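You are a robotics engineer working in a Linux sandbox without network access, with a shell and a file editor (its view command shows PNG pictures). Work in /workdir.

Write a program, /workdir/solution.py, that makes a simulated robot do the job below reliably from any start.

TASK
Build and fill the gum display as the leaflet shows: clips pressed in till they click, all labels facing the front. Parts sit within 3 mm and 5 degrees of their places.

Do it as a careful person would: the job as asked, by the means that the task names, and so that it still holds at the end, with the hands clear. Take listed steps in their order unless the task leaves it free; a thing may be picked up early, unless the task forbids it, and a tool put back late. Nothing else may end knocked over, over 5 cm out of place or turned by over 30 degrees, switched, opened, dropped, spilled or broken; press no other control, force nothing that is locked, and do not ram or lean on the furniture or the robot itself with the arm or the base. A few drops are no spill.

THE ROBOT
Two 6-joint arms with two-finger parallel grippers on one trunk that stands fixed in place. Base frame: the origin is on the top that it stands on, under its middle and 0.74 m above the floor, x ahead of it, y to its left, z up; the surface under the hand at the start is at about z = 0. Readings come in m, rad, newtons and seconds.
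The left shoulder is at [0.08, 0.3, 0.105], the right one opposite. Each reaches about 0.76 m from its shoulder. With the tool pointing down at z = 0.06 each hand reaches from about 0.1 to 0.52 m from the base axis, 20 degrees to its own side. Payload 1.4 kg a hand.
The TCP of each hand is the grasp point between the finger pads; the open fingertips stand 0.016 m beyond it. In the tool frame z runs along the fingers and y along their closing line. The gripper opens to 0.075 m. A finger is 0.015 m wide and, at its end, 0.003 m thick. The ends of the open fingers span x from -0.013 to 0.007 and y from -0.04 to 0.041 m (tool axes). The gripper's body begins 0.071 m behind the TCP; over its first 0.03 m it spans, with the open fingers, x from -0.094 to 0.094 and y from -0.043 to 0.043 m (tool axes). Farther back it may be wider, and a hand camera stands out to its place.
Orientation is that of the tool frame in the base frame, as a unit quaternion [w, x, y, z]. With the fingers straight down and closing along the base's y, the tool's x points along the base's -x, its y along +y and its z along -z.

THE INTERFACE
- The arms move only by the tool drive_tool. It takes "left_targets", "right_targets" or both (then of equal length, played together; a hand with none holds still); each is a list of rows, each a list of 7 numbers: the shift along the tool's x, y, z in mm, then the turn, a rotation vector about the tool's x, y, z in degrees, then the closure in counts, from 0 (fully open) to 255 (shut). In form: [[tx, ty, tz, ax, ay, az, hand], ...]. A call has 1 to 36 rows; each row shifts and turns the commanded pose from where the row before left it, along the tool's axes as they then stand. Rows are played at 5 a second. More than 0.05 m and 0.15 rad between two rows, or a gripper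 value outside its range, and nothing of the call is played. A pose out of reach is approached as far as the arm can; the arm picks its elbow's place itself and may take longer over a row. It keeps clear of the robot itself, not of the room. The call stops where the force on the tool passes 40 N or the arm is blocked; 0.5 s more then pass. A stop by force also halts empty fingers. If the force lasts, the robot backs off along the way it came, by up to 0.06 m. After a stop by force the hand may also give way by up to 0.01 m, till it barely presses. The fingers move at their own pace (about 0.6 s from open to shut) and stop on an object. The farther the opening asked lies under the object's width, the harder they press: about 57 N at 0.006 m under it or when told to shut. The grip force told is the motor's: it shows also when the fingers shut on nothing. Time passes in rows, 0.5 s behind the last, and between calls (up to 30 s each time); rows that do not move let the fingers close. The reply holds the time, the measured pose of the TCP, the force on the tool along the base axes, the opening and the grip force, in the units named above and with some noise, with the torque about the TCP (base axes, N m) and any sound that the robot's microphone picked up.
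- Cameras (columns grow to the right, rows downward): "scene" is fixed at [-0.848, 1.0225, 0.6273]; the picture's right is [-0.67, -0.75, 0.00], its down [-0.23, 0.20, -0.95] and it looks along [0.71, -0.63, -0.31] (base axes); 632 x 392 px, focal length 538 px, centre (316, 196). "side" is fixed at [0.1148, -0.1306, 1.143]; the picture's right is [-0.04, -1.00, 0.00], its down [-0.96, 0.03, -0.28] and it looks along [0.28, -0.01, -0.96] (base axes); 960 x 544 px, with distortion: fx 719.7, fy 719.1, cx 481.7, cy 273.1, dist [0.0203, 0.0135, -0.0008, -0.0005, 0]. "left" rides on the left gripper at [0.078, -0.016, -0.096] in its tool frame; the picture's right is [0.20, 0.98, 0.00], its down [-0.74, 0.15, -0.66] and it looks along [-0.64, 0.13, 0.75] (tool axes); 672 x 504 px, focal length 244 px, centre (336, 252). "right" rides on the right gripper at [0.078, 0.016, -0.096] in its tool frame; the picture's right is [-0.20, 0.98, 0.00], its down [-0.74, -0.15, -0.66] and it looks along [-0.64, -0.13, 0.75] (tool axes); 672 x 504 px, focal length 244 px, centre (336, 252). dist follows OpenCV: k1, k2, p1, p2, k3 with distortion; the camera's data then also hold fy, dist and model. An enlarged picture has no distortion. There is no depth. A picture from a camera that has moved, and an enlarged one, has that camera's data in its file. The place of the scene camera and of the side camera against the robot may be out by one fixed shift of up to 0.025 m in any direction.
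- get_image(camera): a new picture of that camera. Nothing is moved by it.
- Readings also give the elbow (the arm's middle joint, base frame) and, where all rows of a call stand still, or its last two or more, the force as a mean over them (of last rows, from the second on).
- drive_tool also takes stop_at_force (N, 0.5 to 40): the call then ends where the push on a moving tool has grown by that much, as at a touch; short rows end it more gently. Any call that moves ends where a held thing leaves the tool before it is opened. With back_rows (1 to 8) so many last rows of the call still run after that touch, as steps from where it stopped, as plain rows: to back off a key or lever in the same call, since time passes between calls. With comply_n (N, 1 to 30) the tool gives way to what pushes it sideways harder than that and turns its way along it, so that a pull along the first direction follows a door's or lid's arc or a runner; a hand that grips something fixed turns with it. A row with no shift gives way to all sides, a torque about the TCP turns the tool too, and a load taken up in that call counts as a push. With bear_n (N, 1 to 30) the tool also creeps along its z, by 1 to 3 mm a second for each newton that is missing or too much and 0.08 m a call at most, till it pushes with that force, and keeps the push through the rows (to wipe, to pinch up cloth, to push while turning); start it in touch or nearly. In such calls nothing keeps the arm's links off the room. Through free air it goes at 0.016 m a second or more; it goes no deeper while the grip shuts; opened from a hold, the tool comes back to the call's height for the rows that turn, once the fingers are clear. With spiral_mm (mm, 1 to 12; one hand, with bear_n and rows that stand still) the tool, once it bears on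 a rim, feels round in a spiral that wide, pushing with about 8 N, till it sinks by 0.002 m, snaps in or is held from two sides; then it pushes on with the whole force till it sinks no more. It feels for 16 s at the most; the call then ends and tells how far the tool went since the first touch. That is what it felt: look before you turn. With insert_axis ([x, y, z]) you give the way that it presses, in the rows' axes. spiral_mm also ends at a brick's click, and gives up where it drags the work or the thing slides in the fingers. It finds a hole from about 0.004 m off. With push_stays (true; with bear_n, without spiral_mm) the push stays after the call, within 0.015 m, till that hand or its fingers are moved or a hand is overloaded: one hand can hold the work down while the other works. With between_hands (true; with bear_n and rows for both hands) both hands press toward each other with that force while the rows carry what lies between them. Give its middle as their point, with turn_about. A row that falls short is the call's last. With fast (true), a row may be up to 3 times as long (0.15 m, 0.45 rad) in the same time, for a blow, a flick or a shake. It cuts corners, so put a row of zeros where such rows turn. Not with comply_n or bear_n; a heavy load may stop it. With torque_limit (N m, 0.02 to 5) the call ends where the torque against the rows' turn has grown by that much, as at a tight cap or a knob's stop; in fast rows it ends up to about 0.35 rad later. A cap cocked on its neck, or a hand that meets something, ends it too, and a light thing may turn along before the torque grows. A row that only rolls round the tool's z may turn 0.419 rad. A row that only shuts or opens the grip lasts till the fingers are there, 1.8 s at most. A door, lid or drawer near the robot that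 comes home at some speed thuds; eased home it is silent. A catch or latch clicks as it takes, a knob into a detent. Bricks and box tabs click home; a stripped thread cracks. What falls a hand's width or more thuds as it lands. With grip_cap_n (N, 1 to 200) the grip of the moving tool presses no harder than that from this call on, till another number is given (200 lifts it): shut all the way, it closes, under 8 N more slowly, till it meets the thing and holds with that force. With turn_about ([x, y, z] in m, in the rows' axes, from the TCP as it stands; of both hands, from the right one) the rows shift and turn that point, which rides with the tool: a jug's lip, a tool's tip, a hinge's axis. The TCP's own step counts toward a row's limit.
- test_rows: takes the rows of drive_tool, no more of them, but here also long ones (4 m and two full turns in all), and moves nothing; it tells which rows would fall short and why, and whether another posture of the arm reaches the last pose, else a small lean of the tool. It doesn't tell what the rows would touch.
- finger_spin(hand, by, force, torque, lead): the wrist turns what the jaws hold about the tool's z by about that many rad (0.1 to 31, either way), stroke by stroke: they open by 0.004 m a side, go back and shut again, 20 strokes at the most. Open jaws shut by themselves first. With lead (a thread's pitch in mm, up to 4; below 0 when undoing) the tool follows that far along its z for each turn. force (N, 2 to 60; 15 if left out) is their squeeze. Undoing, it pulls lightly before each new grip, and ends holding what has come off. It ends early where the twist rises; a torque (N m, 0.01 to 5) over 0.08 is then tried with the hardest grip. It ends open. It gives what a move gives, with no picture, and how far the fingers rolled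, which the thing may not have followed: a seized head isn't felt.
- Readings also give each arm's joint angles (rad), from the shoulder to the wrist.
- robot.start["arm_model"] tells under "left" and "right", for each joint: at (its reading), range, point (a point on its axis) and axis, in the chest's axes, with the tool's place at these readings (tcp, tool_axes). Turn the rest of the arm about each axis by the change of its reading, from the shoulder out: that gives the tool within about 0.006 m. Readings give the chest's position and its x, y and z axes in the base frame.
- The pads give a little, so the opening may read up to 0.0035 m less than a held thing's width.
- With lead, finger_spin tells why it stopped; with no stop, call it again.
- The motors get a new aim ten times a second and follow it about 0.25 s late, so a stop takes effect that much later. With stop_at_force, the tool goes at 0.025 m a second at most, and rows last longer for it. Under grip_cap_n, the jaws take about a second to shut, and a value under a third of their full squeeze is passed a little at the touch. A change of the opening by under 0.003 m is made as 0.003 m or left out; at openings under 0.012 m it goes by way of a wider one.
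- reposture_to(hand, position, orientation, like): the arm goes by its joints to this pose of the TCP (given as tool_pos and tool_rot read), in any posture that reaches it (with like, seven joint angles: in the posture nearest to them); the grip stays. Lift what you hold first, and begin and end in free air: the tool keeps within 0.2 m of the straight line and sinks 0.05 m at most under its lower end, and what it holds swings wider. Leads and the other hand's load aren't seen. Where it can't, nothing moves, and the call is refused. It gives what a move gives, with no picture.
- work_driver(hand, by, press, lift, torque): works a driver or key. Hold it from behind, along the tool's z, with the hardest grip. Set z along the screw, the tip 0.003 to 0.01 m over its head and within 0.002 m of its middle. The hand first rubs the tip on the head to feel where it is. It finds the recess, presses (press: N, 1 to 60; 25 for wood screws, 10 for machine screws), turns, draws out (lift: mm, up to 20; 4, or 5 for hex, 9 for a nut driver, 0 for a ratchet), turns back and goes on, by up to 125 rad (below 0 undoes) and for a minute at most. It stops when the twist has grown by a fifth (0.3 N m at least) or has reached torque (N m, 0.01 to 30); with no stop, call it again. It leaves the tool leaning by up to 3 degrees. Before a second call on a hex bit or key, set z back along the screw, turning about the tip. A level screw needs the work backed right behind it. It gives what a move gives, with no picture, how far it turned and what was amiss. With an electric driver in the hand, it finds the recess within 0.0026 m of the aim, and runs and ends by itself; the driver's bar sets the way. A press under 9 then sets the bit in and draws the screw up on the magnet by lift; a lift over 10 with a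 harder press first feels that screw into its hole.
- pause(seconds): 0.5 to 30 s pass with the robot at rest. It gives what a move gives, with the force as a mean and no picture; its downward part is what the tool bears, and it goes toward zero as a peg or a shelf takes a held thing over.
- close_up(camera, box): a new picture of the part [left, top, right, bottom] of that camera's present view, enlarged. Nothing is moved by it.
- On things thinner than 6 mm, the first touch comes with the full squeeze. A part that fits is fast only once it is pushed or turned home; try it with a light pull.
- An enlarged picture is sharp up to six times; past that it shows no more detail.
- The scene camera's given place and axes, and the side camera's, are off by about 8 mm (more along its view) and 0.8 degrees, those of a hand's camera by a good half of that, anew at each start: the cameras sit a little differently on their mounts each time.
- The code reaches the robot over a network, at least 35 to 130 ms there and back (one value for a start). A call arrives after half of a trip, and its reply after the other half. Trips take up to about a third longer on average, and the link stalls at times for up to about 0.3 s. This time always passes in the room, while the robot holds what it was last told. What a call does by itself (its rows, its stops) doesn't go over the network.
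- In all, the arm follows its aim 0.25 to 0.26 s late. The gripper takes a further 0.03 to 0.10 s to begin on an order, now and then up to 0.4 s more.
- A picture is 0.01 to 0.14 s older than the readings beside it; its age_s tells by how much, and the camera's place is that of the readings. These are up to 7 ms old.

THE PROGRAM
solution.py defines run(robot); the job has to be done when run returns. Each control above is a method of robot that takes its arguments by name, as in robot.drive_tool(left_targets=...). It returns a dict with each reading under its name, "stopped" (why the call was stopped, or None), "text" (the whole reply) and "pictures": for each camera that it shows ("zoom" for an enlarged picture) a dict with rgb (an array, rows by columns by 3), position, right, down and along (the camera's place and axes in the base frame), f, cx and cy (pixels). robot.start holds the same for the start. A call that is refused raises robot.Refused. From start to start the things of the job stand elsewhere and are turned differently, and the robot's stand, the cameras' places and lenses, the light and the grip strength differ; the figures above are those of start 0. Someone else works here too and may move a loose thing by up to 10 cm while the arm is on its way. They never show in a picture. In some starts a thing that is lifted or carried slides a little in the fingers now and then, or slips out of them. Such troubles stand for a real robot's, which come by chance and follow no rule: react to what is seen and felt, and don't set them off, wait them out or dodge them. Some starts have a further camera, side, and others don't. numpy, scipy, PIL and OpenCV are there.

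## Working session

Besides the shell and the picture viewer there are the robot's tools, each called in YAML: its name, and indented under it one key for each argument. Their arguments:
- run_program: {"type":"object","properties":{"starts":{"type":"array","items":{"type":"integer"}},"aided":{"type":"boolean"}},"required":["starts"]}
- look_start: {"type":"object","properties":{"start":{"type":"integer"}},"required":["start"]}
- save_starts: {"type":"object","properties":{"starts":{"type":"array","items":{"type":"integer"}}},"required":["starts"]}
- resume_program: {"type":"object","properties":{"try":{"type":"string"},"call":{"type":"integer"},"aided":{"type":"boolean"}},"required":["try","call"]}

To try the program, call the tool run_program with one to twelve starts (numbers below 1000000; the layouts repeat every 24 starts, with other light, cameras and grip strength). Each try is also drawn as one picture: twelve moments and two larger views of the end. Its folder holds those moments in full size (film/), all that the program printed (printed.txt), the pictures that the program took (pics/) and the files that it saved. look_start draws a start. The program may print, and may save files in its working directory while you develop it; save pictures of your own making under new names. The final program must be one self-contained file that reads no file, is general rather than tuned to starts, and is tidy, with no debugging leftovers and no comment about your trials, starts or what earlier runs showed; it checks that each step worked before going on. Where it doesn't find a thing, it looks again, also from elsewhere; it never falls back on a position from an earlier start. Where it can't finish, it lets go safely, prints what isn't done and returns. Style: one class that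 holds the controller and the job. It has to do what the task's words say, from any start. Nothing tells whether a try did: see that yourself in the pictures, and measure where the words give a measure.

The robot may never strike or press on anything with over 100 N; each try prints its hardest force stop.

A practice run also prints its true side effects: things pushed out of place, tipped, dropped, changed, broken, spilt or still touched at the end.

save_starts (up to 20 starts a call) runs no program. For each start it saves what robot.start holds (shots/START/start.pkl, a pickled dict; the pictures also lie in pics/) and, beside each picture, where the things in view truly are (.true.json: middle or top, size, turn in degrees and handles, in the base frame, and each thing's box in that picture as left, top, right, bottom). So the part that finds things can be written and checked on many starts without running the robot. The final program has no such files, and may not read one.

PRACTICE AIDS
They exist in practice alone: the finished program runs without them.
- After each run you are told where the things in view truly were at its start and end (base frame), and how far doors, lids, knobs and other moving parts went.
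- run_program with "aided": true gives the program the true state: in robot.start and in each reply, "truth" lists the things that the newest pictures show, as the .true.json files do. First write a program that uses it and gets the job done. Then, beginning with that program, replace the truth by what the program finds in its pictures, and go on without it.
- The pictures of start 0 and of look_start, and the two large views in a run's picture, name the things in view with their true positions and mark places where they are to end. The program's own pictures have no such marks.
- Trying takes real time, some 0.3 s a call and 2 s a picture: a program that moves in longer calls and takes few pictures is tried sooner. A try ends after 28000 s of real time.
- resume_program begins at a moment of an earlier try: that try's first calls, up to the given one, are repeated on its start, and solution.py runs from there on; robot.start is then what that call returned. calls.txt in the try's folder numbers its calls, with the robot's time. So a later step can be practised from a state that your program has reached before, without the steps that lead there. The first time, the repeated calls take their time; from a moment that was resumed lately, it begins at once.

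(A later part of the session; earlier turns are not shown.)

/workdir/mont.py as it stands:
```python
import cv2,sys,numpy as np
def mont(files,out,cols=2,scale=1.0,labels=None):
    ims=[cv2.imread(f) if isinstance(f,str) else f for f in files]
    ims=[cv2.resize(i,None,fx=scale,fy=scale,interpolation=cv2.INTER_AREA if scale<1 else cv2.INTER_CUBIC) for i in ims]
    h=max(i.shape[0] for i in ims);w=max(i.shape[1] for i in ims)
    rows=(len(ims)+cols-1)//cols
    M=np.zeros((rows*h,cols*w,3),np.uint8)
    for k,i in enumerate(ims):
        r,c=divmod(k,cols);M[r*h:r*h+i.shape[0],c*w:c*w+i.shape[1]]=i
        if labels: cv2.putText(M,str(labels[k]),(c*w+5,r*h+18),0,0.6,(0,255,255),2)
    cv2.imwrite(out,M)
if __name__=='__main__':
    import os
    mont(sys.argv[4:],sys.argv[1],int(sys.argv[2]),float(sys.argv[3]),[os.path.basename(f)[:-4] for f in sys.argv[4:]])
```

```bash
cd /workdir && cat src/c_vision.py src/g_find.py
```

```text
# ---------------------------------------------------------------- vision

def project(view, points):
    """Pixels of points that are given in the camera's frame."""
    return points[..., :2] / np.maximum(points[..., 2:], 1e-3) * view.focal + view.centre


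def rays(view, pixels):
    """Directions, in the view's outer frame, in which pixels look."""
    flat = (np.asarray(pixels, float) - view.centre) / view.focal
    return np.concatenate([flat, np.ones(flat.shape[:-1] + (1,))], -1) @ view.pose[:3, :3].T


def on_level(view, pixels, height):
    ray, eye = rays(view, pixels), view.pose[:3, 3]
    return eye + ray * (height - eye[2]) / np.minimum(ray[..., 2:], -1e-3)


def in_picture(view, pixels, border=3):
    return ((pixels > border) & (pixels < np.array(view.rgb.shape[1::-1]) - 1 - border)).all(-1)


def sample(image, pixels):
    grid = pixels.reshape(len(pixels), -1, 2).astype(np.float32)
    values = cv2.remap(image, grid, None, cv2.INTER_LINEAR, borderMode=cv2.BORDER_REPLICATE)
    return values.reshape(pixels.shape[:-1] + image.shape[2:])


def blur(image, sigma):
    if sigma > 4 and min(image.shape[:2]) > 16:
        small = cv2.resize(image, None, fx=0.5, fy=0.5, interpolation=cv2.INTER_AREA)
        return cv2.resize(blur(small, sigma / 2), image.shape[1::-1])
    return cv2.GaussianBlur(image, (0, 0), sigma)


def paint(view, solids):
    """Marks the pixels that convex solids cover, with a margin round them."""
    mask, near = np.zeros(view.rgb.shape[:2], np.uint8), 0.01
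    for solid in solids:
        points = apply(inv(view.pose), solid)
        front, back = points[points[:, 2] > near], points[points[:, 2] <= near]
        if len(front):
            share = (front[:, None, 2:] - near) / (front[:, None, 2:] - back[:, 2:])
            cuts = (front[:, None] + share * (back - front[:, None])).reshape(-1, 3)
            pixels = project(view, np.r_[front, cuts]).clip(-2e4, 2e4)
            cv2.fillConvexPoly(mask, cv2.convexHull(pixels.round().astype(np.int32)), 1)
    return cv2.dilate(mask, np.ones((2 * round(view.focal / 75) + 1,) * 2))


def behind(hull, eye, points, grow=-1e-4):
    """Whether a convex solid lies between the eye and each point."""
    start = hull[:, :3] @ eye + hull[:, 3] - grow
    rate = (points - eye) @ hull[:, :3].T
    cross = -start / np.where(abs(rate) < 1e-12, 1e-12, rate)
    return np.where(rate <= -1e-12, cross, 0).max(1) < np.where(rate > -1e-12, cross, 1).min(1).clip(max=1)


def tones(view):
    """Lightness, redness and blueness of each pixel against the table's colour."""
    ratio = np.log((blur(np.float32(view.rgb), 0.7) / np.float32(view.table) + 0.06) / 1.06)
    red, green, blue = cv2.split(ratio)
    return (red + green + blue) / 3, red - green, blue - green


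def above(value, level, width):
    return np.clip((value - level) / width + 0.5, 0, 1)


def colour_map(view, colour):
    """How much each pixel looks like the named colour, from 0 to 255."""
    if colour in view.maps:
        return view.maps[colour]
    light, red, blue = tones(view)
    rules = {
        "other": lambda: 1 - above(-abs(blue - red / 2), -0.09, 0.05) * above(-abs(red), -0.09, 0.05)
        * above(light, -0.5, 0.2),
        "white": lambda: above(blue - red / 2 + 0.2 * light.clip(0, 0.3), 0.065, 0.07)
        * above(light, -0.55, 0.2) * above(-abs(red), -0.2, 0.1),
        "grey": lambda: above(blue - red / 2, 0.14, 0.08) * above(-abs(red + 0.08), -0.14, 0.08)
        * above(-light, 0.1, 0.15) * above(light, -0.85, 0.2),
        "dark": lambda: above(-light, 0.6, 1.2),
        "black": lambda: above(-light, 0.72, 0.35) * above(-abs(red + 0.05), -0.22, 0.1),
        "teal": lambda: above(-red, 0.4, 0.3) * above(-abs(blue - 0.22), -0.22, 0.1),
        "pale teal": lambda: above(-red, 0.2, 0.12) * above(blue, 0.0, 0.1),
        "pale": lambda: np.maximum(colour_map(view, "white"), colour_map(view, "pale teal")) / 255,
        "mint": lambda: above(-red, 0.35, 0.3) * above(-blue, 0.0, 0.1),
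        "strawberry": lambda: above(red, 0.22, 0.2) * above(blue, 0.12, 0.1),
        "lemon": lambda: above(-blue - red, 0.33, 0.3) * above(red, -0.15, 0.1),
        "brown": lambda: above(red, 0.14, 0.1) * above(-blue, 0.06, 0.1) * above(blue + red, -0.25, 0.15),
    }
    view.maps[colour] = np.uint8(255 * rules[colour]())
    return view.maps[colour]


def outline(shape, T, view, blockers):
    """The edge samples of a shape at pose T that a view shows, with their pixels and normals."""
    to_camera = inv(view.pose) @ T
    eye = inv(to_camera)[:3, 3]
    edges = shape.edges
    facing = [dot(edges[:, k:k + 3], eye - edges[:, :3]) > 0 for k in (6, 9)]
    kind = edges[:, 24]
    rim = (facing[0] ^ facing[1]) & (kind != FLOOR)
    sharp = (dot(edges[:, 6:9], edges[:, 9:12]) < 0.8) | (kind == BORDER)
    seen = apply(to_camera, edges[:, :3])
    pixels = project(view, seen)
    keep = (rim | facing[0] & facing[1] & sharp) & (seen[:, 2] > 0.02) & in_picture(view, pixels)
    for hull in shape.hulls + [hull @ T for hull in blockers]:
        keep[keep] = ~behind(hull, eye, edges[keep, 21:24])
    edges, pixels, rim, kind, depth = edges[keep], pixels[keep], rim[keep], kind[keep], seen[keep, 2]

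    def moved(vectors):
        return project(view, apply(to_camera, edges[:, :3] + vectors)) - pixels

    along = moved(1e-4 * edges[:, 3:6])
    normals = unit(along)[:, ::-1] * [1, -1]
    normals *= np.where(dot(normals, moved(1e-4 * edges[:, 18:21])) < 0, -1, 1)[:, None]
    narrow = np.any([front[keep] & (abs(dot(normals, moved(edges[:, k:k + 3]))) < 2.5)
                     for front, k in zip(facing, (12, 15))], 0)
    signed = rim & (kind == TINTED)
    beyond = eye + 3 * rays(view, pixels + 2 * normals) @ T[:3, :3]
    for hull in shape.hulls[:shape.tinted]:
        signed[signed] = ~behind(hull, eye, beyond[signed])
    keep = (rim | ~narrow) & (norm(along) * depth > 0.25e-4 * view.focal)
    return Record(points=edges[keep, :3], pixels=pixels[keep], normals=normals[keep], rim=rim[keep],
                  signed=(signed | (kind >= BORDER))[keep], view=view)


def thinned(lines, count):
    pick = np.linspace(0, len(lines.points) - 1, min(count, len(lines.points))).astype(int)
    return Record(**{k: v if k == "view" else v[pick] for k, v in vars(lines).items()})


def line_jacobian(lines, T, centre):
    """How far each edge sample moves along its normal (pixels) as the pose is nudged."""
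    view = lines.view
    points = apply(T, lines.points)
    seen = apply(inv(view.pose), points)
    slope = np.c_[lines.normals, -dot(lines.normals, seen[:, :2]) / seen[:, 2]] * view.focal / seen[:, 2:]
    slope = slope @ view.pose[:3, :3].T
    return np.c_[slope, np.cross(points - apply(T, centre), slope)]


def with_edges(view, colour):
    """A copy of a view with what fits need: its contrasts, its thin edges and the slope of a colour's map."""
    mix = np.array([[0.33, 0.34, 0.33], [0.9, -0.9, 0], [-0.6, -0.6, 1.2]]) / view.table
    image = blur(cv2.transform(np.float32(view.rgb), mix), 0.7)
    dx, dy = cv2.Sobel(image, -1, 1, 0) / 8, cv2.Sobel(image, -1, 0, 1) / 8
    total = np.ones((1, 3), np.float32)
    cosine, sine = cv2.transform(dx * dx - dy * dy, total), cv2.transform(2 * dx * dy, total)
    power, angle = cv2.cartToPolar(cosine, sine)
    gx, gy = cv2.polarToCart(np.sqrt(power) * 4000, angle / 2)
    ridge = cv2.Canny(gx.astype(np.int16), gy.astype(np.int16), 24, 24, L2gradient=True) > 0
    weight = ridge / (power + (0.008 + 0.014 * image[..., 0].clip(0, 1)) ** 2)
    slopes = [cv2.Sobel(colour_map(view, colour), cv2.CV_32F, k, 1 - k, scale=1 / 8 / 255) for k in (1, 0)]
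    return Record(**vars(view), contrast=image, field=cv2.merge([cosine * weight, sine * weight, *slopes]))


def search(shape, guess, prior, view, blockers, rng):
    """Coarse-to-fine random search for the pose whose edges agree best with the picture."""
    root = np.linalg.cholesky(prior)
    steps = 1.3 * rng.standard_normal((900, 6))
    steps[0] = 0
    best, sigma = guess, None
    while sigma is None or sigma > 0.9:
        lines = thinned(outline(shape, best, view, blockers), 160)
        if len(lines.points) < 6:
            break
        J = line_jacobian(lines, best, shape.centre) @ root
        motion = J.T @ J / len(J)
        if sigma is None:
            sigma = np.clip(np.sqrt(np.trace(motion)) / 3, 1.6, 14)
        else:
            jitter = np.linalg.cholesky(np.linalg.inv(motion / sigma ** 2 + 6 * np.eye(6)))
            noise = rng.standard_normal((16 * len(steps), 6)) @ jitter.T
            steps = np.r_[steps, np.repeat(steps, 16, 0) + noise * rng.uniform(0.3, 1.5, (len(noise), 1))]
        poses = nudge(guess, steps @ root.T, shape.centre)
        pixels = project(view, apply(inv(view.pose) @ poses, lines.points))
        low = np.maximum(pixels.min((0, 1)) - 3 * sigma, 0).astype(int)
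        high = np.minimum(pixels.max((0, 1)) + 3 * sigma + 2, 1e4).astype(int)
        patch = np.tanh(blur(view.field[low[1]:high[1], low[0]:high[0]], sigma) * np.float32(2.5 * sigma))
        nx, ny = lines.normals.T
        wanted = np.c_[nx * nx - ny * ny, 2 * nx * ny, -1.5 * lines.normals * lines.signed[:, None]]
        agreement = np.einsum("hnc,nc->hn", sample(patch, pixels - low), wanted.astype(np.float32))
        score = (agreement * in_picture(view, pixels, 0)).mean(1) - 0.004 * dot(steps, steps)
        order = np.argsort(-score)[:20]
        steps, best = steps[order], poses[order[0]]
        sigma /= 1.35
    return best


def nearest_edges(lines, reach):
    """Offset along each normal to the likeliest edge nearby, and how clear that edge is."""
    offsets = np.arange(-reach - 1.5, reach + 1.51, 0.5)
    across = lines.pixels[:, None] + lines.normals[:, None] * offsets[:, None]
    along = (lines.normals[:, ::-1] * [1, -1])[:, None]
    profile = sum(sample(lines.view.contrast, across + k * along) for k in (-1.5, 0, 1.5)) / 3
    slope = norm(profile[:, 2:] - profile[:, :-2])
    before, middle, after, offsets = slope[:, :-2], slope[:, 1:-1], slope[:, 2:], offsets[2:-2]
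    floor = 0.006 + 0.012 * profile[..., 0].mean(1, keepdims=True).clip(0, 1)
    clarity = ((middle >= before) & (middle >= after)) * middle ** 2 / (middle ** 2 + floor ** 2)
    pick = np.arange(len(slope)), (clarity * middle ** 0.3 * np.exp(-(offsets / reach) ** 2)).argmax(1)
    bend = np.minimum(before[pick] - 2 * middle[pick] + after[pick], -1e-9)
    return offsets[pick[1]] + (0.25 * (before[pick] - after[pick]) / bend).clip(-0.3, 0.3), clarity[pick]


def refine(shape, start, guess, prior, view, blockers):
    """Robust least-squares fit of a shape's edges, held to the guess by the prior."""
    T, stiffness = start, np.linalg.inv(prior)
    for reach in (4, 3, 2.5, 2, 2):
        lines = outline(shape, T, view, blockers)
        if len(lines.points) < 12:
            return Record(pose=guess, guess=guess, quality=0.0, covariance=prior)
        J = line_jacobian(lines, T, shape.centre)
        offset, clarity = nearest_edges(lines, reach)
        scale = np.maximum(reach / 2.5, 0.3 * MM * norm(J[:, :3]))
        pull, step = stiffness @ gap(guess, T, shape.centre), np.zeros(6)
        for _ in range(5):
            weight = clarity / (1 + ((offset - J @ step) / scale) ** 2) ** 2 / scale ** 2
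            information = J.T @ (J * weight[:, None]) + stiffness
            step = np.linalg.solve(information, J.T @ (weight * offset) + pull)
        T = nudge(T, step, shape.centre)
    quality = np.mean(clarity * np.exp(-0.5 * ((offset - J @ step) / scale) ** 2))
    return Record(pose=T, guess=guess, quality=quality, covariance=np.linalg.inv(information))


def weighed(fit, prior, centre):
    """A fit, trusted less than its edges alone would say, blended with the guess that it began at."""
    seen = Record(pose=fit.pose, covariance=6 * fit.covariance + spread(0.1, 0.05))
    return blend(Record(pose=fit.guess, covariance=prior), seen, centre)


def label_turn(T, view, colour, blockers):
    """The turn of a pot about its axis that brings its two labels to where the picture has their colour."""
    angles, turns = np.arange(0, 360, 3) * DEG, np.arange(-90, 90, 1.5) * DEG
    eye, normals = apply(inv(T), view.pose[:3, 3]), np.tile(radial(angles), (9, 1))
    points = (POT_RADIUS * normals + np.outer(np.linspace(*LABEL_Z, 11)[1:-1].repeat(len(angles)), Z)) * MM
    pixels = project(view, apply(inv(view.pose) @ T, points))
    weights = (dot(normals, unit(eye - points)) - 0.05).clip(0) * in_picture(view, pixels)
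    for hull in blockers:
        weights *= ~behind(hull @ T, eye, points)
    evidence = (weights * (sample(colour_map(view, colour), pixels) / 255 - 0.3)).reshape(9, -1).sum(0)
    labelled = above(np.cos(2 * (angles - turns[:, None])), np.cos(2 * LABEL_HALF_ANGLE), 0.3)
    return turn(2, turns[np.argmax(labelled @ evidence - 0.2 * turns ** 2)])


def table_colour(views):
    """The yellowest of the colours that fill much of the table in these pictures."""
    logs = []
    for view in views:
        grid = np.mgrid[0:view.rgb.shape[1]:8, 0:view.rgb.shape[0] * 2 // 3:8].reshape(2, -1).T
        x, y, _ = on_level(view, grid, 0).T
        column, row = grid[(x > 0.05) & (x < 0.5) & (abs(y) < 0.55)].T
        logs.append(np.log(blur(np.float32(view.rgb), 1.5)[row, column] + 1))
    logs = np.concatenate(logs)
    logs = logs[logs[:, 1] > np.median(logs[:, 1]) - 0.4]
    hues = logs[:, ::2] - logs[:, 1:2]
    seeds = hues[::max(1, len(hues) // 250)]
    near = cdist(seeds, hues) < 0.025
    common = near.sum(1) > 0.4 * near.sum(1).max()
    hue = seeds[np.where(common, seeds[:, 0] - seeds[:, 1], -9).argmax()]
    for _ in range(8):
        near = norm(hues - hue) < 0.035
        hue = hues[near].mean(0)
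    return np.exp(np.median(logs[near], 0)) - 1


def exposed(table, rgb):
    """The table's colour at the exposure of this picture."""
    ratio = np.log((blur(np.float32(rgb), 1.5)[::4, ::4].reshape(-1, 3) + 1) / (table + 1))
    alike = (np.ptp(ratio, axis=1) < 0.05) & (abs(ratio[:, 1]) < 0.5)
    return table * np.exp(np.percentile(ratio[alike, 1], 55)) if alike.mean() > 0.03 else table


def level_grid(centre, counts, cell):
    steps = [np.arange(-count, count + 1) * cell for count in counts]
    return centre + np.stack(np.meshgrid(*steps, 0, indexing="ij"), -1)[:, :, 0]


def from_above(view, colour, grid):
    """For each point of a grid: how much it has the colour, how much it is not bare table, and if it shows."""
    seen = apply(inv(view.pose), grid)
    pixels = project(view, seen)
    tint, other = (sample(colour_map(view, name), pixels) / 255 for name in (colour, "other"))
    not_robot = (tint > 0.5) & (colour in LANE_X)
    shown = in_picture(view, pixels) & (seen[..., 2] > 0.02) & (sample(view.covered, pixels) <= not_robot)
    return np.float32([tint, np.maximum(tint, 0.4 * other), shown]) * shown


def spots(kind, views, centre, reach):
    """Places, the likeliest first, where the views agree on a patch of this kind's colour."""
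    cell = kind.shape.radius / 7
    middle = np.concatenate(kind.shape.solids[:kind.shape.tinted]).mean(0)
    found, distinct = [], []
    for height in np.unique((apply(kind.rests, middle[None])[:, 0, 2] / cell / 3).round()) * cell * 3:
        grid = level_grid(centre + height * Z, np.ceil(np.divide(reach, cell)), cell)
        tint, other, shown = sum(from_above(view, kind.colour, grid) for view in views)
        peak = blur(tint / (shown + 0.1 * len(views)), 1.5) - blur(other, 6) / (blur(shown, 6) + 0.01)
        tops = (peak == cv2.dilate(peak, np.ones((5, 5)))) & (peak > -0.1) & (tint > 0.2 * shown)
        found += zip(peak[tops], grid[tops])
    for _, spot in sorted(found, key=lambda item: -item[0]):
        if all(norm((spot - other)[:2]) > 2.5 * cell for other in distinct):
            distinct.append(spot)
    return distinct


def silhouettes(kind, poses, eye, spot, cell, size):
    """For each pose, a thing's coloured part, its plain part and a ring round both, as cast on a level grid."""
    ray = [apply(poses, solid) - eye for solid in kind.shape.solids]
    flat = [eye - spot + r * (spot[2] - eye[2]) / np.minimum(r[..., 2:], -0.01) for r in ray]
    corners = [(2 * points[..., 1::-1] / cell + size).astype(np.int32) for points in flat]
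    drawn = np.zeros((len(poses), 2 * size, 2 * size, 2), np.uint8)
    for k, far_to_near in enumerate(np.argsort([-norm(r.mean(1)) for r in ray], 0).T.tolist()):
        for number in far_to_near:
            cv2.fillConvexPoly(drawn[k], cv2.convexHull(corners[number][k]), (255 * (number < kind.coloured), 255))
    inside, whole = cv2.split(cv2.resize(np.concatenate(drawn), None, fx=0.5, fy=0.5, interpolation=cv2.INTER_AREA))
    ring = cv2.dilate(whole, np.ones((5, 5))) - whole
    return (np.float32([inside, whole - inside, ring]).reshape(3, len(poses), -1) / 255) ** 2


def match(kind, views, spot):
    """How well each resting pose's silhouette fits near a spot (up to 1), and where it fits best."""
    cell, half, slide = kind.shape.radius / 12, 18, 7
    size, poses = 2 * half + 1, shift(spot * [1, 1, 0]) @ kind.rests
    grid = level_grid(spot, [half + slide] * 2, cell)
    eyes = np.array([view.pose[:3, 3] for view in views])
    sharpness = (eyes[:, 2] - spot[2]).clip(1e-3) / norm(eyes - spot) ** 2
    patches = np.array([from_above(view, kind.colour, grid) for view in views])
    evidence, area, doubt = 0, 0, 1e-6
    for k in np.argsort(-sharpness * patches[:, 2, half:-half, half:-half].sum((1, 2)))[:6]:
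        inside, plain, ring = silhouettes(kind, poses, eyes[k], spot, cell, size)
        windows = np.lib.stride_tricks.sliding_window_view(patches[k], (size, size), (1, 2))
        tint, other, shown = windows.reshape(3, -1, size * size).swapaxes(1, 2)
        seen, clutter = inside @ shown, ring @ (other + 0.5 * (1 - shown)) / (ring.sum(1)[:, None] + 1)
        bare = plain @ (shown - other / 0.4).clip(0) / ((plain + 0.5 * inside).sum(1)[:, None] + 1)
        evidence += sharpness[k] * (inside @ tint - seen * (1.2 * clutter + 0.6 * bare))
        area += sharpness[k] * seen
        doubt = max(doubt, 0.2 * sharpness[k] * inside.sum(1).max())
    score = evidence / (area + doubt)
    return score.max(1), shift(level_grid(np.zeros(3), [slide] * 2, cell).reshape(-1, 3)[score.argmax(1)]) @ poses


def print_ahead(thing, view):
    """From 1 if a view shows that the sign or a ticket has its print in front, to -1 if it shows the reverse.

    The sign is blank behind; a ticket has its colour all over but for the price's band.
    """
    is_sign = thing.kind.name == "sign"
    spans = (range(-80, 81, 8), [0], range(128, 169, 5)) if is_sign else (range(-18, 19, 3), [1], (11, 13, 15))
    patch = apply(thing.pose, block(*spans) * MM)
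    tint, _, shown = from_above(view, thing.kind.face, patch[:, None])
    printed = 2 * tint - 0.5 * shown if is_sign else shown - 2 * tint
    return printed.mean() * unit(patch.mean(0) - view.pose[:3, 3]) @ thing.pose[:3, 1]


def likeliest(scores, poses, count):
    """The best of these poses that differ clearly in how they are turned."""
    chosen = []
    for k in np.argsort(-scores):
        if len(chosen) < count and all(norm(gap(poses[k], other)[3:]) > 0.6 for other in chosen):
            chosen.append(poses[k])
    return chosen


def colour_share(thing, view, hiders):
    """How much of a thing's tinted part has its colour in a view; less where little of it shows."""
    shape, eye = thing.kind.shape, view.pose[:3, 3]
    rim = shape.edges[shape.edges[:, 24] == TINTED, :3]
    points = apply(thing.pose, (0.75 * rim + 0.25 * rim.mean(0))[::len(rim) // 100 + 1])
    pixels = project(view, apply(inv(view.pose), points))
    shown = in_picture(view, pixels)
    for hull in hiders + [hull @ inv(thing.pose) for hull in shape.hulls[thing.kind.coloured:]]:
        shown &= ~behind(hull, eye, points)
    return sample(colour_map(view, thing.kind.colour), pixels)[shown].sum() / 255 / (shown.sum() + 3)


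def tumbled(kind, views, spot, rng):
    """Like match, for a part that may lie at any angle and on top of other things."""
    centre = kind.shape.centre
    heights = spot[2] + rng.normal(0, 0.01, 300)
    poses = pose(any_turns(rng, len(heights)), np.outer(heights, Z)) @ shift(-centre)
    poses = np.r_[poses, kind.rests, shift(BASE_TOP * MM * Z) @ kind.rests]
    for size in (1, 0.6, 0.3, 0):
        scores, found = match(Record(**{**vars(kind), "rests": poses}), views, spot)
        steps = size * rng.normal(0, [0, 0, 0.006, 0.2, 0.2, 0.2], (25, 6)) * np.linspace(0, 1.5, 25)[:, None]
        poses = np.concatenate([nudge(shift(-apply(T, centre) * [1, 1, 0]) @ T, steps, centre)
                                for T in likeliest(scores, found, 12)])
    return scores, found
```

View /workdir/runs/033_start78/film.png

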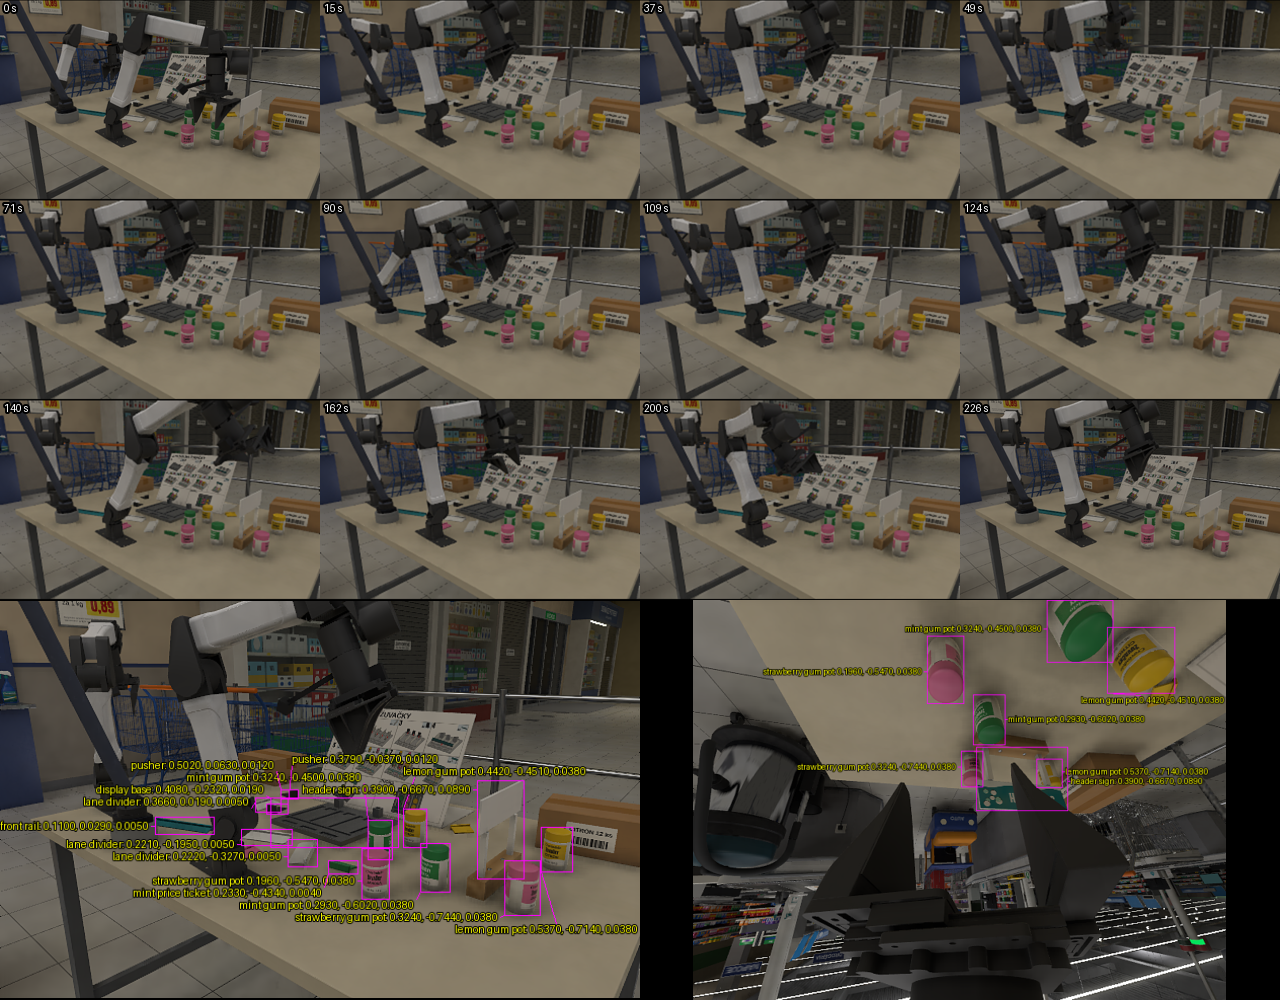

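```bash
cd /workdir && cat src/d_cal.py; cat src/z_dev.py; python mont.py v/a.jpg 3 0.6 runs/033_start78/pics/0{53,56,58,61,63}_zoom.png runs/033_start78/pics/022_left.png; ls shots | tr '\n' ' '
```

```text
# ---------------------------------------------------------------- the arms' own errors

# Deviations to expect of the joints' offsets, their sag per N m, the wrist's play, and the root's place and tilt.
# An arm's errors are in these units; six more tell how its camera's seat differs from its first fit.
ERROR_SPREAD = np.r_[np.array([0.7, 0.7, 0.7, 2.5, 2, 2.5, 0.03, 0.03, 0.1, 0.15, 0.08]) * DEG,
                     [15 * MM] * 3, 0.4 * DEG, DEG]
ERROR_COUNT = len(ERROR_SPREAD) + 6
USUAL_SAG = np.array([0.03, 0.02, 0.22, 0.2]) * DEG
USUAL_PLAY = 0.16 * DEG


def true_joints(errors, q):
    """Where the joints really stand at these readings."""
    values = errors[..., None, :-6] * ERROR_SPREAD
    torque = weight_torques(np.atleast_2d(q))[..., 1:5]
    true = q + values[..., :6]
    true[..., 1:5] += (values[..., 6:10] + USUAL_SAG) * (torque - [2, 4, 0, 0])
    true[..., 3:5] += (values[..., 10:11] + USUAL_PLAY) * np.tanh(torque[..., 2:] / 0.1)
    return true if q.ndim > 1 else true[..., 0, :]


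def read_joints(errors, true):
    """The readings at which the joints really stand like this."""
    q = true
    for _ in range(3):
        q = q + true - true_joints(errors, q)
    return q


def true_root(hand, errors):
    values = errors[..., 11:16] * ERROR_SPREAD[11:]
    return arm_root(hand) @ turn(0, values[..., 3], values[..., :3]) @ turn(1, values[..., 4])


def true_mount(arm, errors):
    return inv(nudge(arm.fingers.pose, errors[..., -6:] @ arm.fingers.root.T)) @ nominal_mount(arm.hand)


def calibrate(arms, sightings, base):
    """Fits each arm's errors and the base's pose to all sightings of the base; returns that pose.

    In front of its shoulder, each TCP is taken to be within a few millimetres of its reading.
    """
    def misfit(x):
        parts = [x[:, 3:]]
        for (hand, arm), errors in zip(arms.items(), np.split(x[:, 3:], 2, 1)):
            root, own = true_root(hand, errors)[:, None], [s for s in sightings if s.hand == hand]
            ahead = shift([(reach, 0.25 * SIDE[hand], 0.05) for reach in (0.25, 0.45)]) @ POINT_DOWN
            wrong = (forward(root, true_joints(errors, inverse(arm_root(hand), ahead))) - ahead)[..., :3, 3]
            parts.append(wrong.reshape(len(x), -1) / (3 * MM))
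            if own:
                q, seen, weights = (stacked(own, name) for name in ("q", "seen", "weights"))
                found = forward(root, true_joints(errors, q)) @ true_mount(arm, errors)[:, None] @ seen
                wrong = gap(found, (base @ turn(2, x[:, 2] * DEG, x[:, :3] * [MM, MM, 0]))[:, None])
                wrong = (weights @ wrong[..., None])[..., 0]
                parts.append((wrong / np.sqrt(1 + dot(wrong, wrong)[0, :, None] / tolerance)).reshape(len(x), -1))
        return np.concatenate(parts, 1)

    x = np.concatenate([np.zeros(3), *(arm.errors for arm in arms.values())])
    for tolerance in (1e3, 100, 30, 15, 15):
        rows = misfit(x + 1e-3 * np.eye(len(x) + 1, len(x), -1))
        x -= np.linalg.lstsq((rows[1:] - rows[0]).T / 1e-3, rows[0], rcond=None)[0]
    for arm, errors in zip(arms.values(), np.split(x[3:], 2)):
        arm.errors, arm.root, arm.mount = errors, true_root(arm.hand, errors), true_mount(arm, errors)
    return base @ turn(2, x[2] * DEG, x[:3] * [MM, MM, 0])


def sighting(view, fit, centre):
    """A fit of the base, kept in the camera's frame and weighted by how far it can be trusted."""
    J = jacobian(arm_root(view.hand), view.q, apply(inv(view.tool), fit.pose[:3, 3]))
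    covariance = 4 * carried(fit.covariance, -fit.pose[:3, :3] @ centre)
    covariance += (0.07 * DEG) ** 2 * J @ J.T + spread(0.3, 0.05)
    return Record(hand=view.hand, q=view.q, seen=inv(view.pose) @ fit.pose,
                  weights=np.linalg.inv(np.linalg.cholesky(covariance)))




# ======================= development hooks
import pickle,time,traceback,functools
np.set_printoptions(precision=2,suppress=True,linewidth=200)
SALT=0
U=np.r_[[1e3]*3,[180/np.pi]*3]
class Taped:
    def __init__(s,robot):
        s.known=[];s.fresh=[];s.robot=robot;s.start=robot.start;s.Refused=robot.Refused;s.n=0;s.t=0;s.wait=0;s.last=robot.start
        s.f=open('tape.pkl','wb') if getattr(robot,'offline',None) is not True else None;s.put('start',{},robot.start)
    def put(s,name,k,r):
        if s.f: pickle.dump((name,k,{**r,'pictures':{c:{a:b for a,b in p.items() if a!='rgb'} for c,p in (r.get('pictures') or {}).items()}}),s.f);s.f.flush()
    def __getattr__(s,name):
        def call(**k):
            t=time.time();s.n+=1
            try: r=getattr(s.robot,name)(**k)
            except s.Refused as e: s.put(name,k,{'refused':str(e)});raise
            s.wait+=time.time()-t;s.put(name,k,r);s.t=r.get('time_s',s.t)
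            if 'left_opening' in r: s.last=r
            T=r.get('truth') or []
            for t in T.get('things',[]) if isinstance(T,dict) else T:
                if 'centre' not in t: continue
                same=[k for k in s.known if k['name']==t['name'] and norm(np.subtract(k['centre'],t['centre']))<.012]
                if not any(norm(np.subtract(k['centre'],t['centre']))<.0012 and abs(k['yaw']-t['yaw'])<1.5 for k in same): s.fresh.append(t)
                s.known=[k for k in s.known if not any(k is x for x in same)]+[t]
            return r
        return call
def xyz(T): return '(%d,%d,%d y%d t%d)'%(*(T[:3,3]*1e3),np.arctan2(T[1,0],T[0,0])/DEG,np.arccos(np.clip(T[2,2],-1,1))/DEG)
def gname(g): T=g.pose;return 'tip(%d,%d,%d) dir%s w%d'%(*(apply(T,FINGER_TIP*Z)*1e3),T[:3,2].round(1),g.width*1e3)
def F(v): return '['+' '.join('%.1f'%x for x in np.ravel(v))+']'
class Dev(DisplayBuilder):
    def __init__(s,robot):
        s.log=open('log.txt','w');s.fits=open('fits.pkl','wb');s.t0=time.time();super().__init__(Taped(robot))
    def p(s,*a): print('%d %.0fs'%(s.robot.n,s.robot.t),*a,file=s.log,flush=True)
    DROPS={};drng=None
    def drive(s,arm,Q):
        if s.drng is None: s.drng=np.random.default_rng(int(s.robot.start['pictures']['left']['rgb'].sum())+SALT);s.left=dict(s.DROPS)
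        w=arm.load and arm.load.kind.name.split()[-1]
        if w and s.travelling and len(Q)>3 and s.left.get(w,(0,0))[1] and s.drng.random()<s.left[w][0] and not s.over_base(arm.load):
            s.left[w]=s.left[w][0],s.left[w][1]-1;k=s.drng.integers(0,min(len(Q)-1,6))
            if k: super().drive(arm,Q[:k])
            arm.asked_opening=arm.opening+.012;super().drive(arm,Q[k:k+1]);s.p('FORCED DROP',arm.load.kind.name,k,xyz(arm.load.pose));raise RuntimeError('forced drop')
        return super().drive(arm,Q)
    travelling=False
    def search_near(s,kind,point):
        n=len(s.things);super().search_near(kind,point);s.p('SEARCH',kind.name,F(point*1e3),[xyz(t.pose) for t in s.things[n:]])
    def fit_tumbled(s,views,thing):
        f=super().fit_tumbled(views,thing);s.p('   tumbled %.2f'%f.quality,F(apply(f.pose,thing.kind.shape.centre)*1e3));return f
    def read(s,r):
        super().read(r)
        if 1:
            if r.get('stopped') or r.get('heard'): s.p('  !!',r.get('stopped'),r.get('heard'))
            extra=[l for l in r['text'].split('\n') if l and not l.startswith(('left_','right_','chest','time_s','heard','left joints allow','right joints allow'))]
            if extra!=getattr(s,'extra',None) and len(' '.join(extra))>30: s.p('  text',' '.join(extra)[:300])
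            s.extra=extra
    def travel(s,arm,q):
        s.travelling=True
        try: super().travel(arm,q)
        finally: s.travelling=False
        e=abs(arm.q-arm.aim).max()/DEG
        if e>2.5: s.p('  LAG',arm.hand,(arm.q-arm.aim)/DEG)
    def fit(s,view,thing,prior,guesses=None):
        f=super().fit(view,thing,prior,guesses)
        if s.quiet is None: s.show(view,thing,f)
        else: s.quiet.append((view,thing,f))
        return f
    quiet=None
    def show(s,view,thing,f):
        sh=thing.kind.shape
        s.p('   fit',view.hand[0],thing.kind.name,'q%.2f'%f.quality,F(gap(f.pose,thing.pose,sh.centre)*U),'sd',F(np.sqrt(np.diag(f.covariance))*U))
        pickle.dump((s.robot.n,thing.kind.name,thing.pose,f.pose,f.quality,[(t.kind.name,t.pose) for t in s.things if t is not thing]),s.fits);s.fits.flush()
        im=view.rgb.astype(np.uint8)[...,::-1].copy()
        for u in outline(sh,f.pose,view,s.blockers(view,thing)).pixels: cv2.circle(im,tuple((u*8).round().astype(int)),7,(0,0,255),-1,cv2.LINE_AA,3)
        cv2.imwrite('fit_%04d_%s.jpg'%(s.robot.n,thing.kind.name.split()[-1]),im)
        return f
    def take_stock(s,views):
        super().take_stock(views);s.p('stock',len(s.things),*['%s%s'%(t.kind.name,xyz(t.pose)) for t in s.things]);s.p('errors',*[a.errors[:6]*ERROR_SPREAD[:6]/DEG for a in s.arms.values()])
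        pickle.dump([(t.kind.name,t.pose) for t in s.things],open('stock%d.pkl'%sum(bool(p.thing) for p in s.places),'wb'))
    def plan(s,thing,place):
        t=time.time();r=super().plan(thing,place)
        s.p(' plan',thing.kind.name,xyz(thing.pose),r and '%s %s %s %s cost %.1f'%(r.arm.hand,gname(r.grip),r.action,xyz(r.pose),r.cost),'%.1fs'%(time.time()-t));return r
    def settle(s,arm,T,points,*a):
        n=s.robot.n;super().settle(arm,T,points,*a);s.p('  settle',s.robot.n-n,F(gap(s.tool(arm),T,points.mean(0))*U))
    def press(s,arm,T,force):
        r=super().press(arm,T,force);s.p('  press',force,s.clicked,F(gap(arm.grip.pose@inv(T)@s.tool(arm)@inv(arm.grip.pose),np.eye(4))*U),s.robot.last[arm.hand+'_contact_force']);return r
    def set_opening(s,arm,w):
        super().set_opening(arm,w)
        if not w: s.p('  shut',arm.hand,'%.1f'%(arm.opening*1e3),s.robot.last[arm.hand+'_grip_force'])
    def grasp(s,arm,thing,grip,*a): s.p(' grasp',arm.hand,gname(grip));super().grasp(arm,thing,grip,*a)
    def advance(s,place):
        s.p('PLACE',place.kind.name,xyz(place.pose),'cpu %.0f'%(time.time()-s.t0-s.robot.wait))
        super().advance(place)
        s.p('DONE' if place.thing else 'RESTED',place.kind.name)
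    def find_base(s,views):
        global calibrate
        c0=calibrate
        def calibrate(arms,sightings,base):
            B=c0(arms,sightings,base);pickle.dump(({h:Record(hand=h,errors=a.errors,root=a.root,fingers=a.fingers,mount=a.mount,table=a.table) for h,a in arms.items()},sightings,B),open('sight.pkl','wb'));return B
        try: super().find_base(views)
        finally: calibrate=c0
    def attempt(s,*a):
        r=super().attempt(*a)
        if not r: e=s.trouble;s.p('TROUBLE',e,*dict.fromkeys(f.name for f in traceback.extract_tb(e.__traceback__)[1:]))
        return r
    def gauge(s,arm,helper,goal):
        r=super().gauge(arm,helper,goal);s.p('  GAUGE','H' if helper else '-',F(r.off.mean(0)*1e3),'maxxy %.1f maxz %.1f doubt %.1f'%(norm(r.off[:,:2]).max()*1e3,r.off[:,2].max()*1e3,r.doubt*1e3));return r
    def against_base(s,arm,thing,found):
        r=super().against_base(arm,thing,found);s.p('   rel',arm.hand[0],F(np.r_[r.pose[:3,3],Rotation.from_matrix(r.pose[:3,:3]).as_euler('zyx')[::-1]]*U),'sd',F(np.sqrt(np.diag(r.covariance))*U),'MOVED' if found.moved else '');return r
    def check(s,arm,place,*a):
        t=place.thing;super().check(arm,place,*a);s.p('  CHECK',t.kind.name,s.true_off(place),'%.2f'%s.misfit(t,place),bool(place.thing))
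    def true_off(s,place):
        K=s.robot.known;B=[t for t in K if 'base' in t['name']];w=place.kind.name.split()
        C=[t for t in K if all(x in t['name'] for x in w) and 'holder' not in t['name']]
        if not B or not C: return '-'
        G=turn(2,B[-1]['yaw']*DEG,np.array(B[-1]['centre'])*[1,1,0])@place.pose
        t=min(C[::-1],key=lambda t:norm(apply(inv(G),t['centre'])-place.kind.shape.centre)>.02)
        return 'true'+F(np.r_[(apply(inv(G),t['centre'])-place.kind.shape.centre)*1e3,(t['yaw']-np.arctan2(G[1,0],G[0,0])/DEG+90)%(180 if len(place.kind.twins)>1 else 360)-90,t['tilt']])
    def look(s,arm,around=None):
        v=super().look(arm,around)
        for t in s.robot.fresh:
            if s.base and not any(norm(s.tool(a)[:3,3]-t['centre'])<.11 and a.load and a.load.kind.name.split()[-1] in t['name'] for a in s.arms.values()):
                d=min([norm(centre_of(x)-t['centre']) for x in s.things if all(w in t['name'] for w in x.kind.name.split())],default=1)
                if d>.006 and len(s.things)>15 or 'base' in t['name']: s.p('  TRUTH',t['name'],t['centre'],t['yaw'],t['tilt'],'off %.0f'%(d*1e3))
        s.robot.fresh=[];return v
    def improvise(s,thing):
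        r=super().improvise(thing);s.p('FETCH',thing.kind.name,r and F(gap(r.grip.pose,r.grip.pattern.pose,FINGER_TIP*Z)*U));return r
    def put_away(s,arm): s.p('PUTAWAY');super().put_away(arm)
    def look_round(s): s.p('LOOKROUND',s.missing(),len(s.lost));super().look_round()
    def measure(s,arm,thing,*a):
        s.quiet=[];r=super().measure(arm,thing,*a);Q,s.quiet=s.quiet,None
        s.show(*Q[0])
        if len(Q)>1: s.show(*max(Q[1:],key=lambda q:q[2].quality));s.p('   wide',len(Q)-1,r and F(gap(r.pose,thing.pose,thing.kind.shape.centre)*U))
        return r
    def build(s):
        super().build();s.p('FINAL',*['%s %s'%(p.kind.name.split()[-1][:2],s.true_off(p)[4:]) for p in s.places if s.true_off(p)!='-'])
0 1 10 11 12 13 14 15 16 17 18 19 2 20 21 22 23 24 25 26 27 28 29 3 30 31 32 33 34 35 36 37 38 39 4 5 6 7 8 9 
```

View /workdir/v/a.jpg

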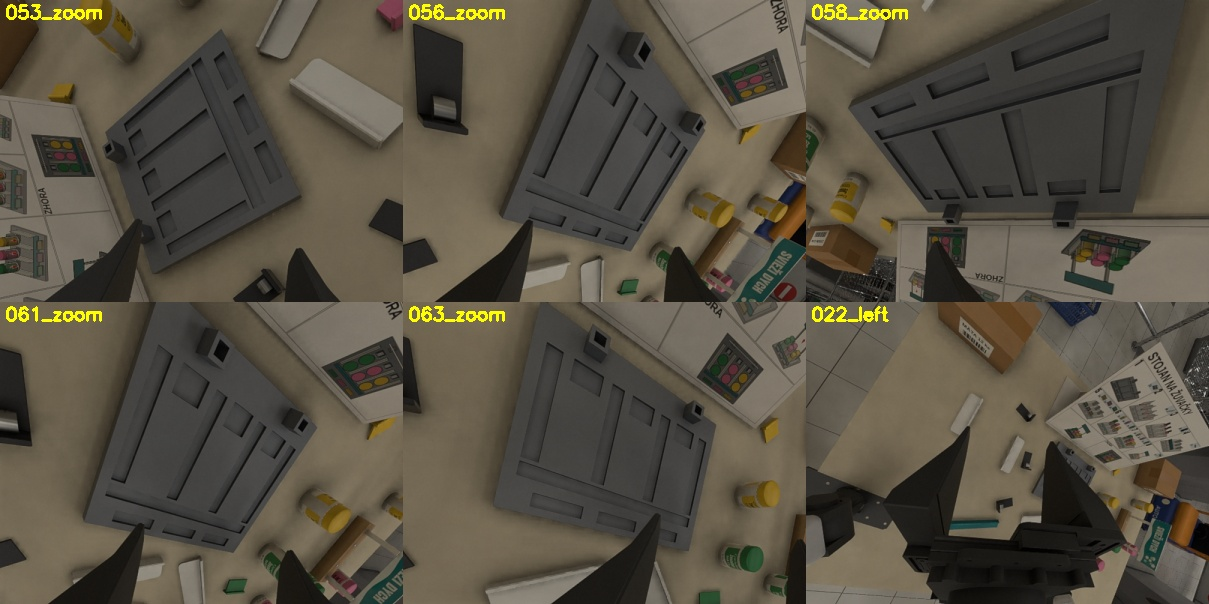

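save_starts:
  starts: [78]

```text
shots/78: start.pkl, pics/000_scene.true.json, pics/000_right.true.json, pics/000_left.true.json, pics/000_side.true.json
```

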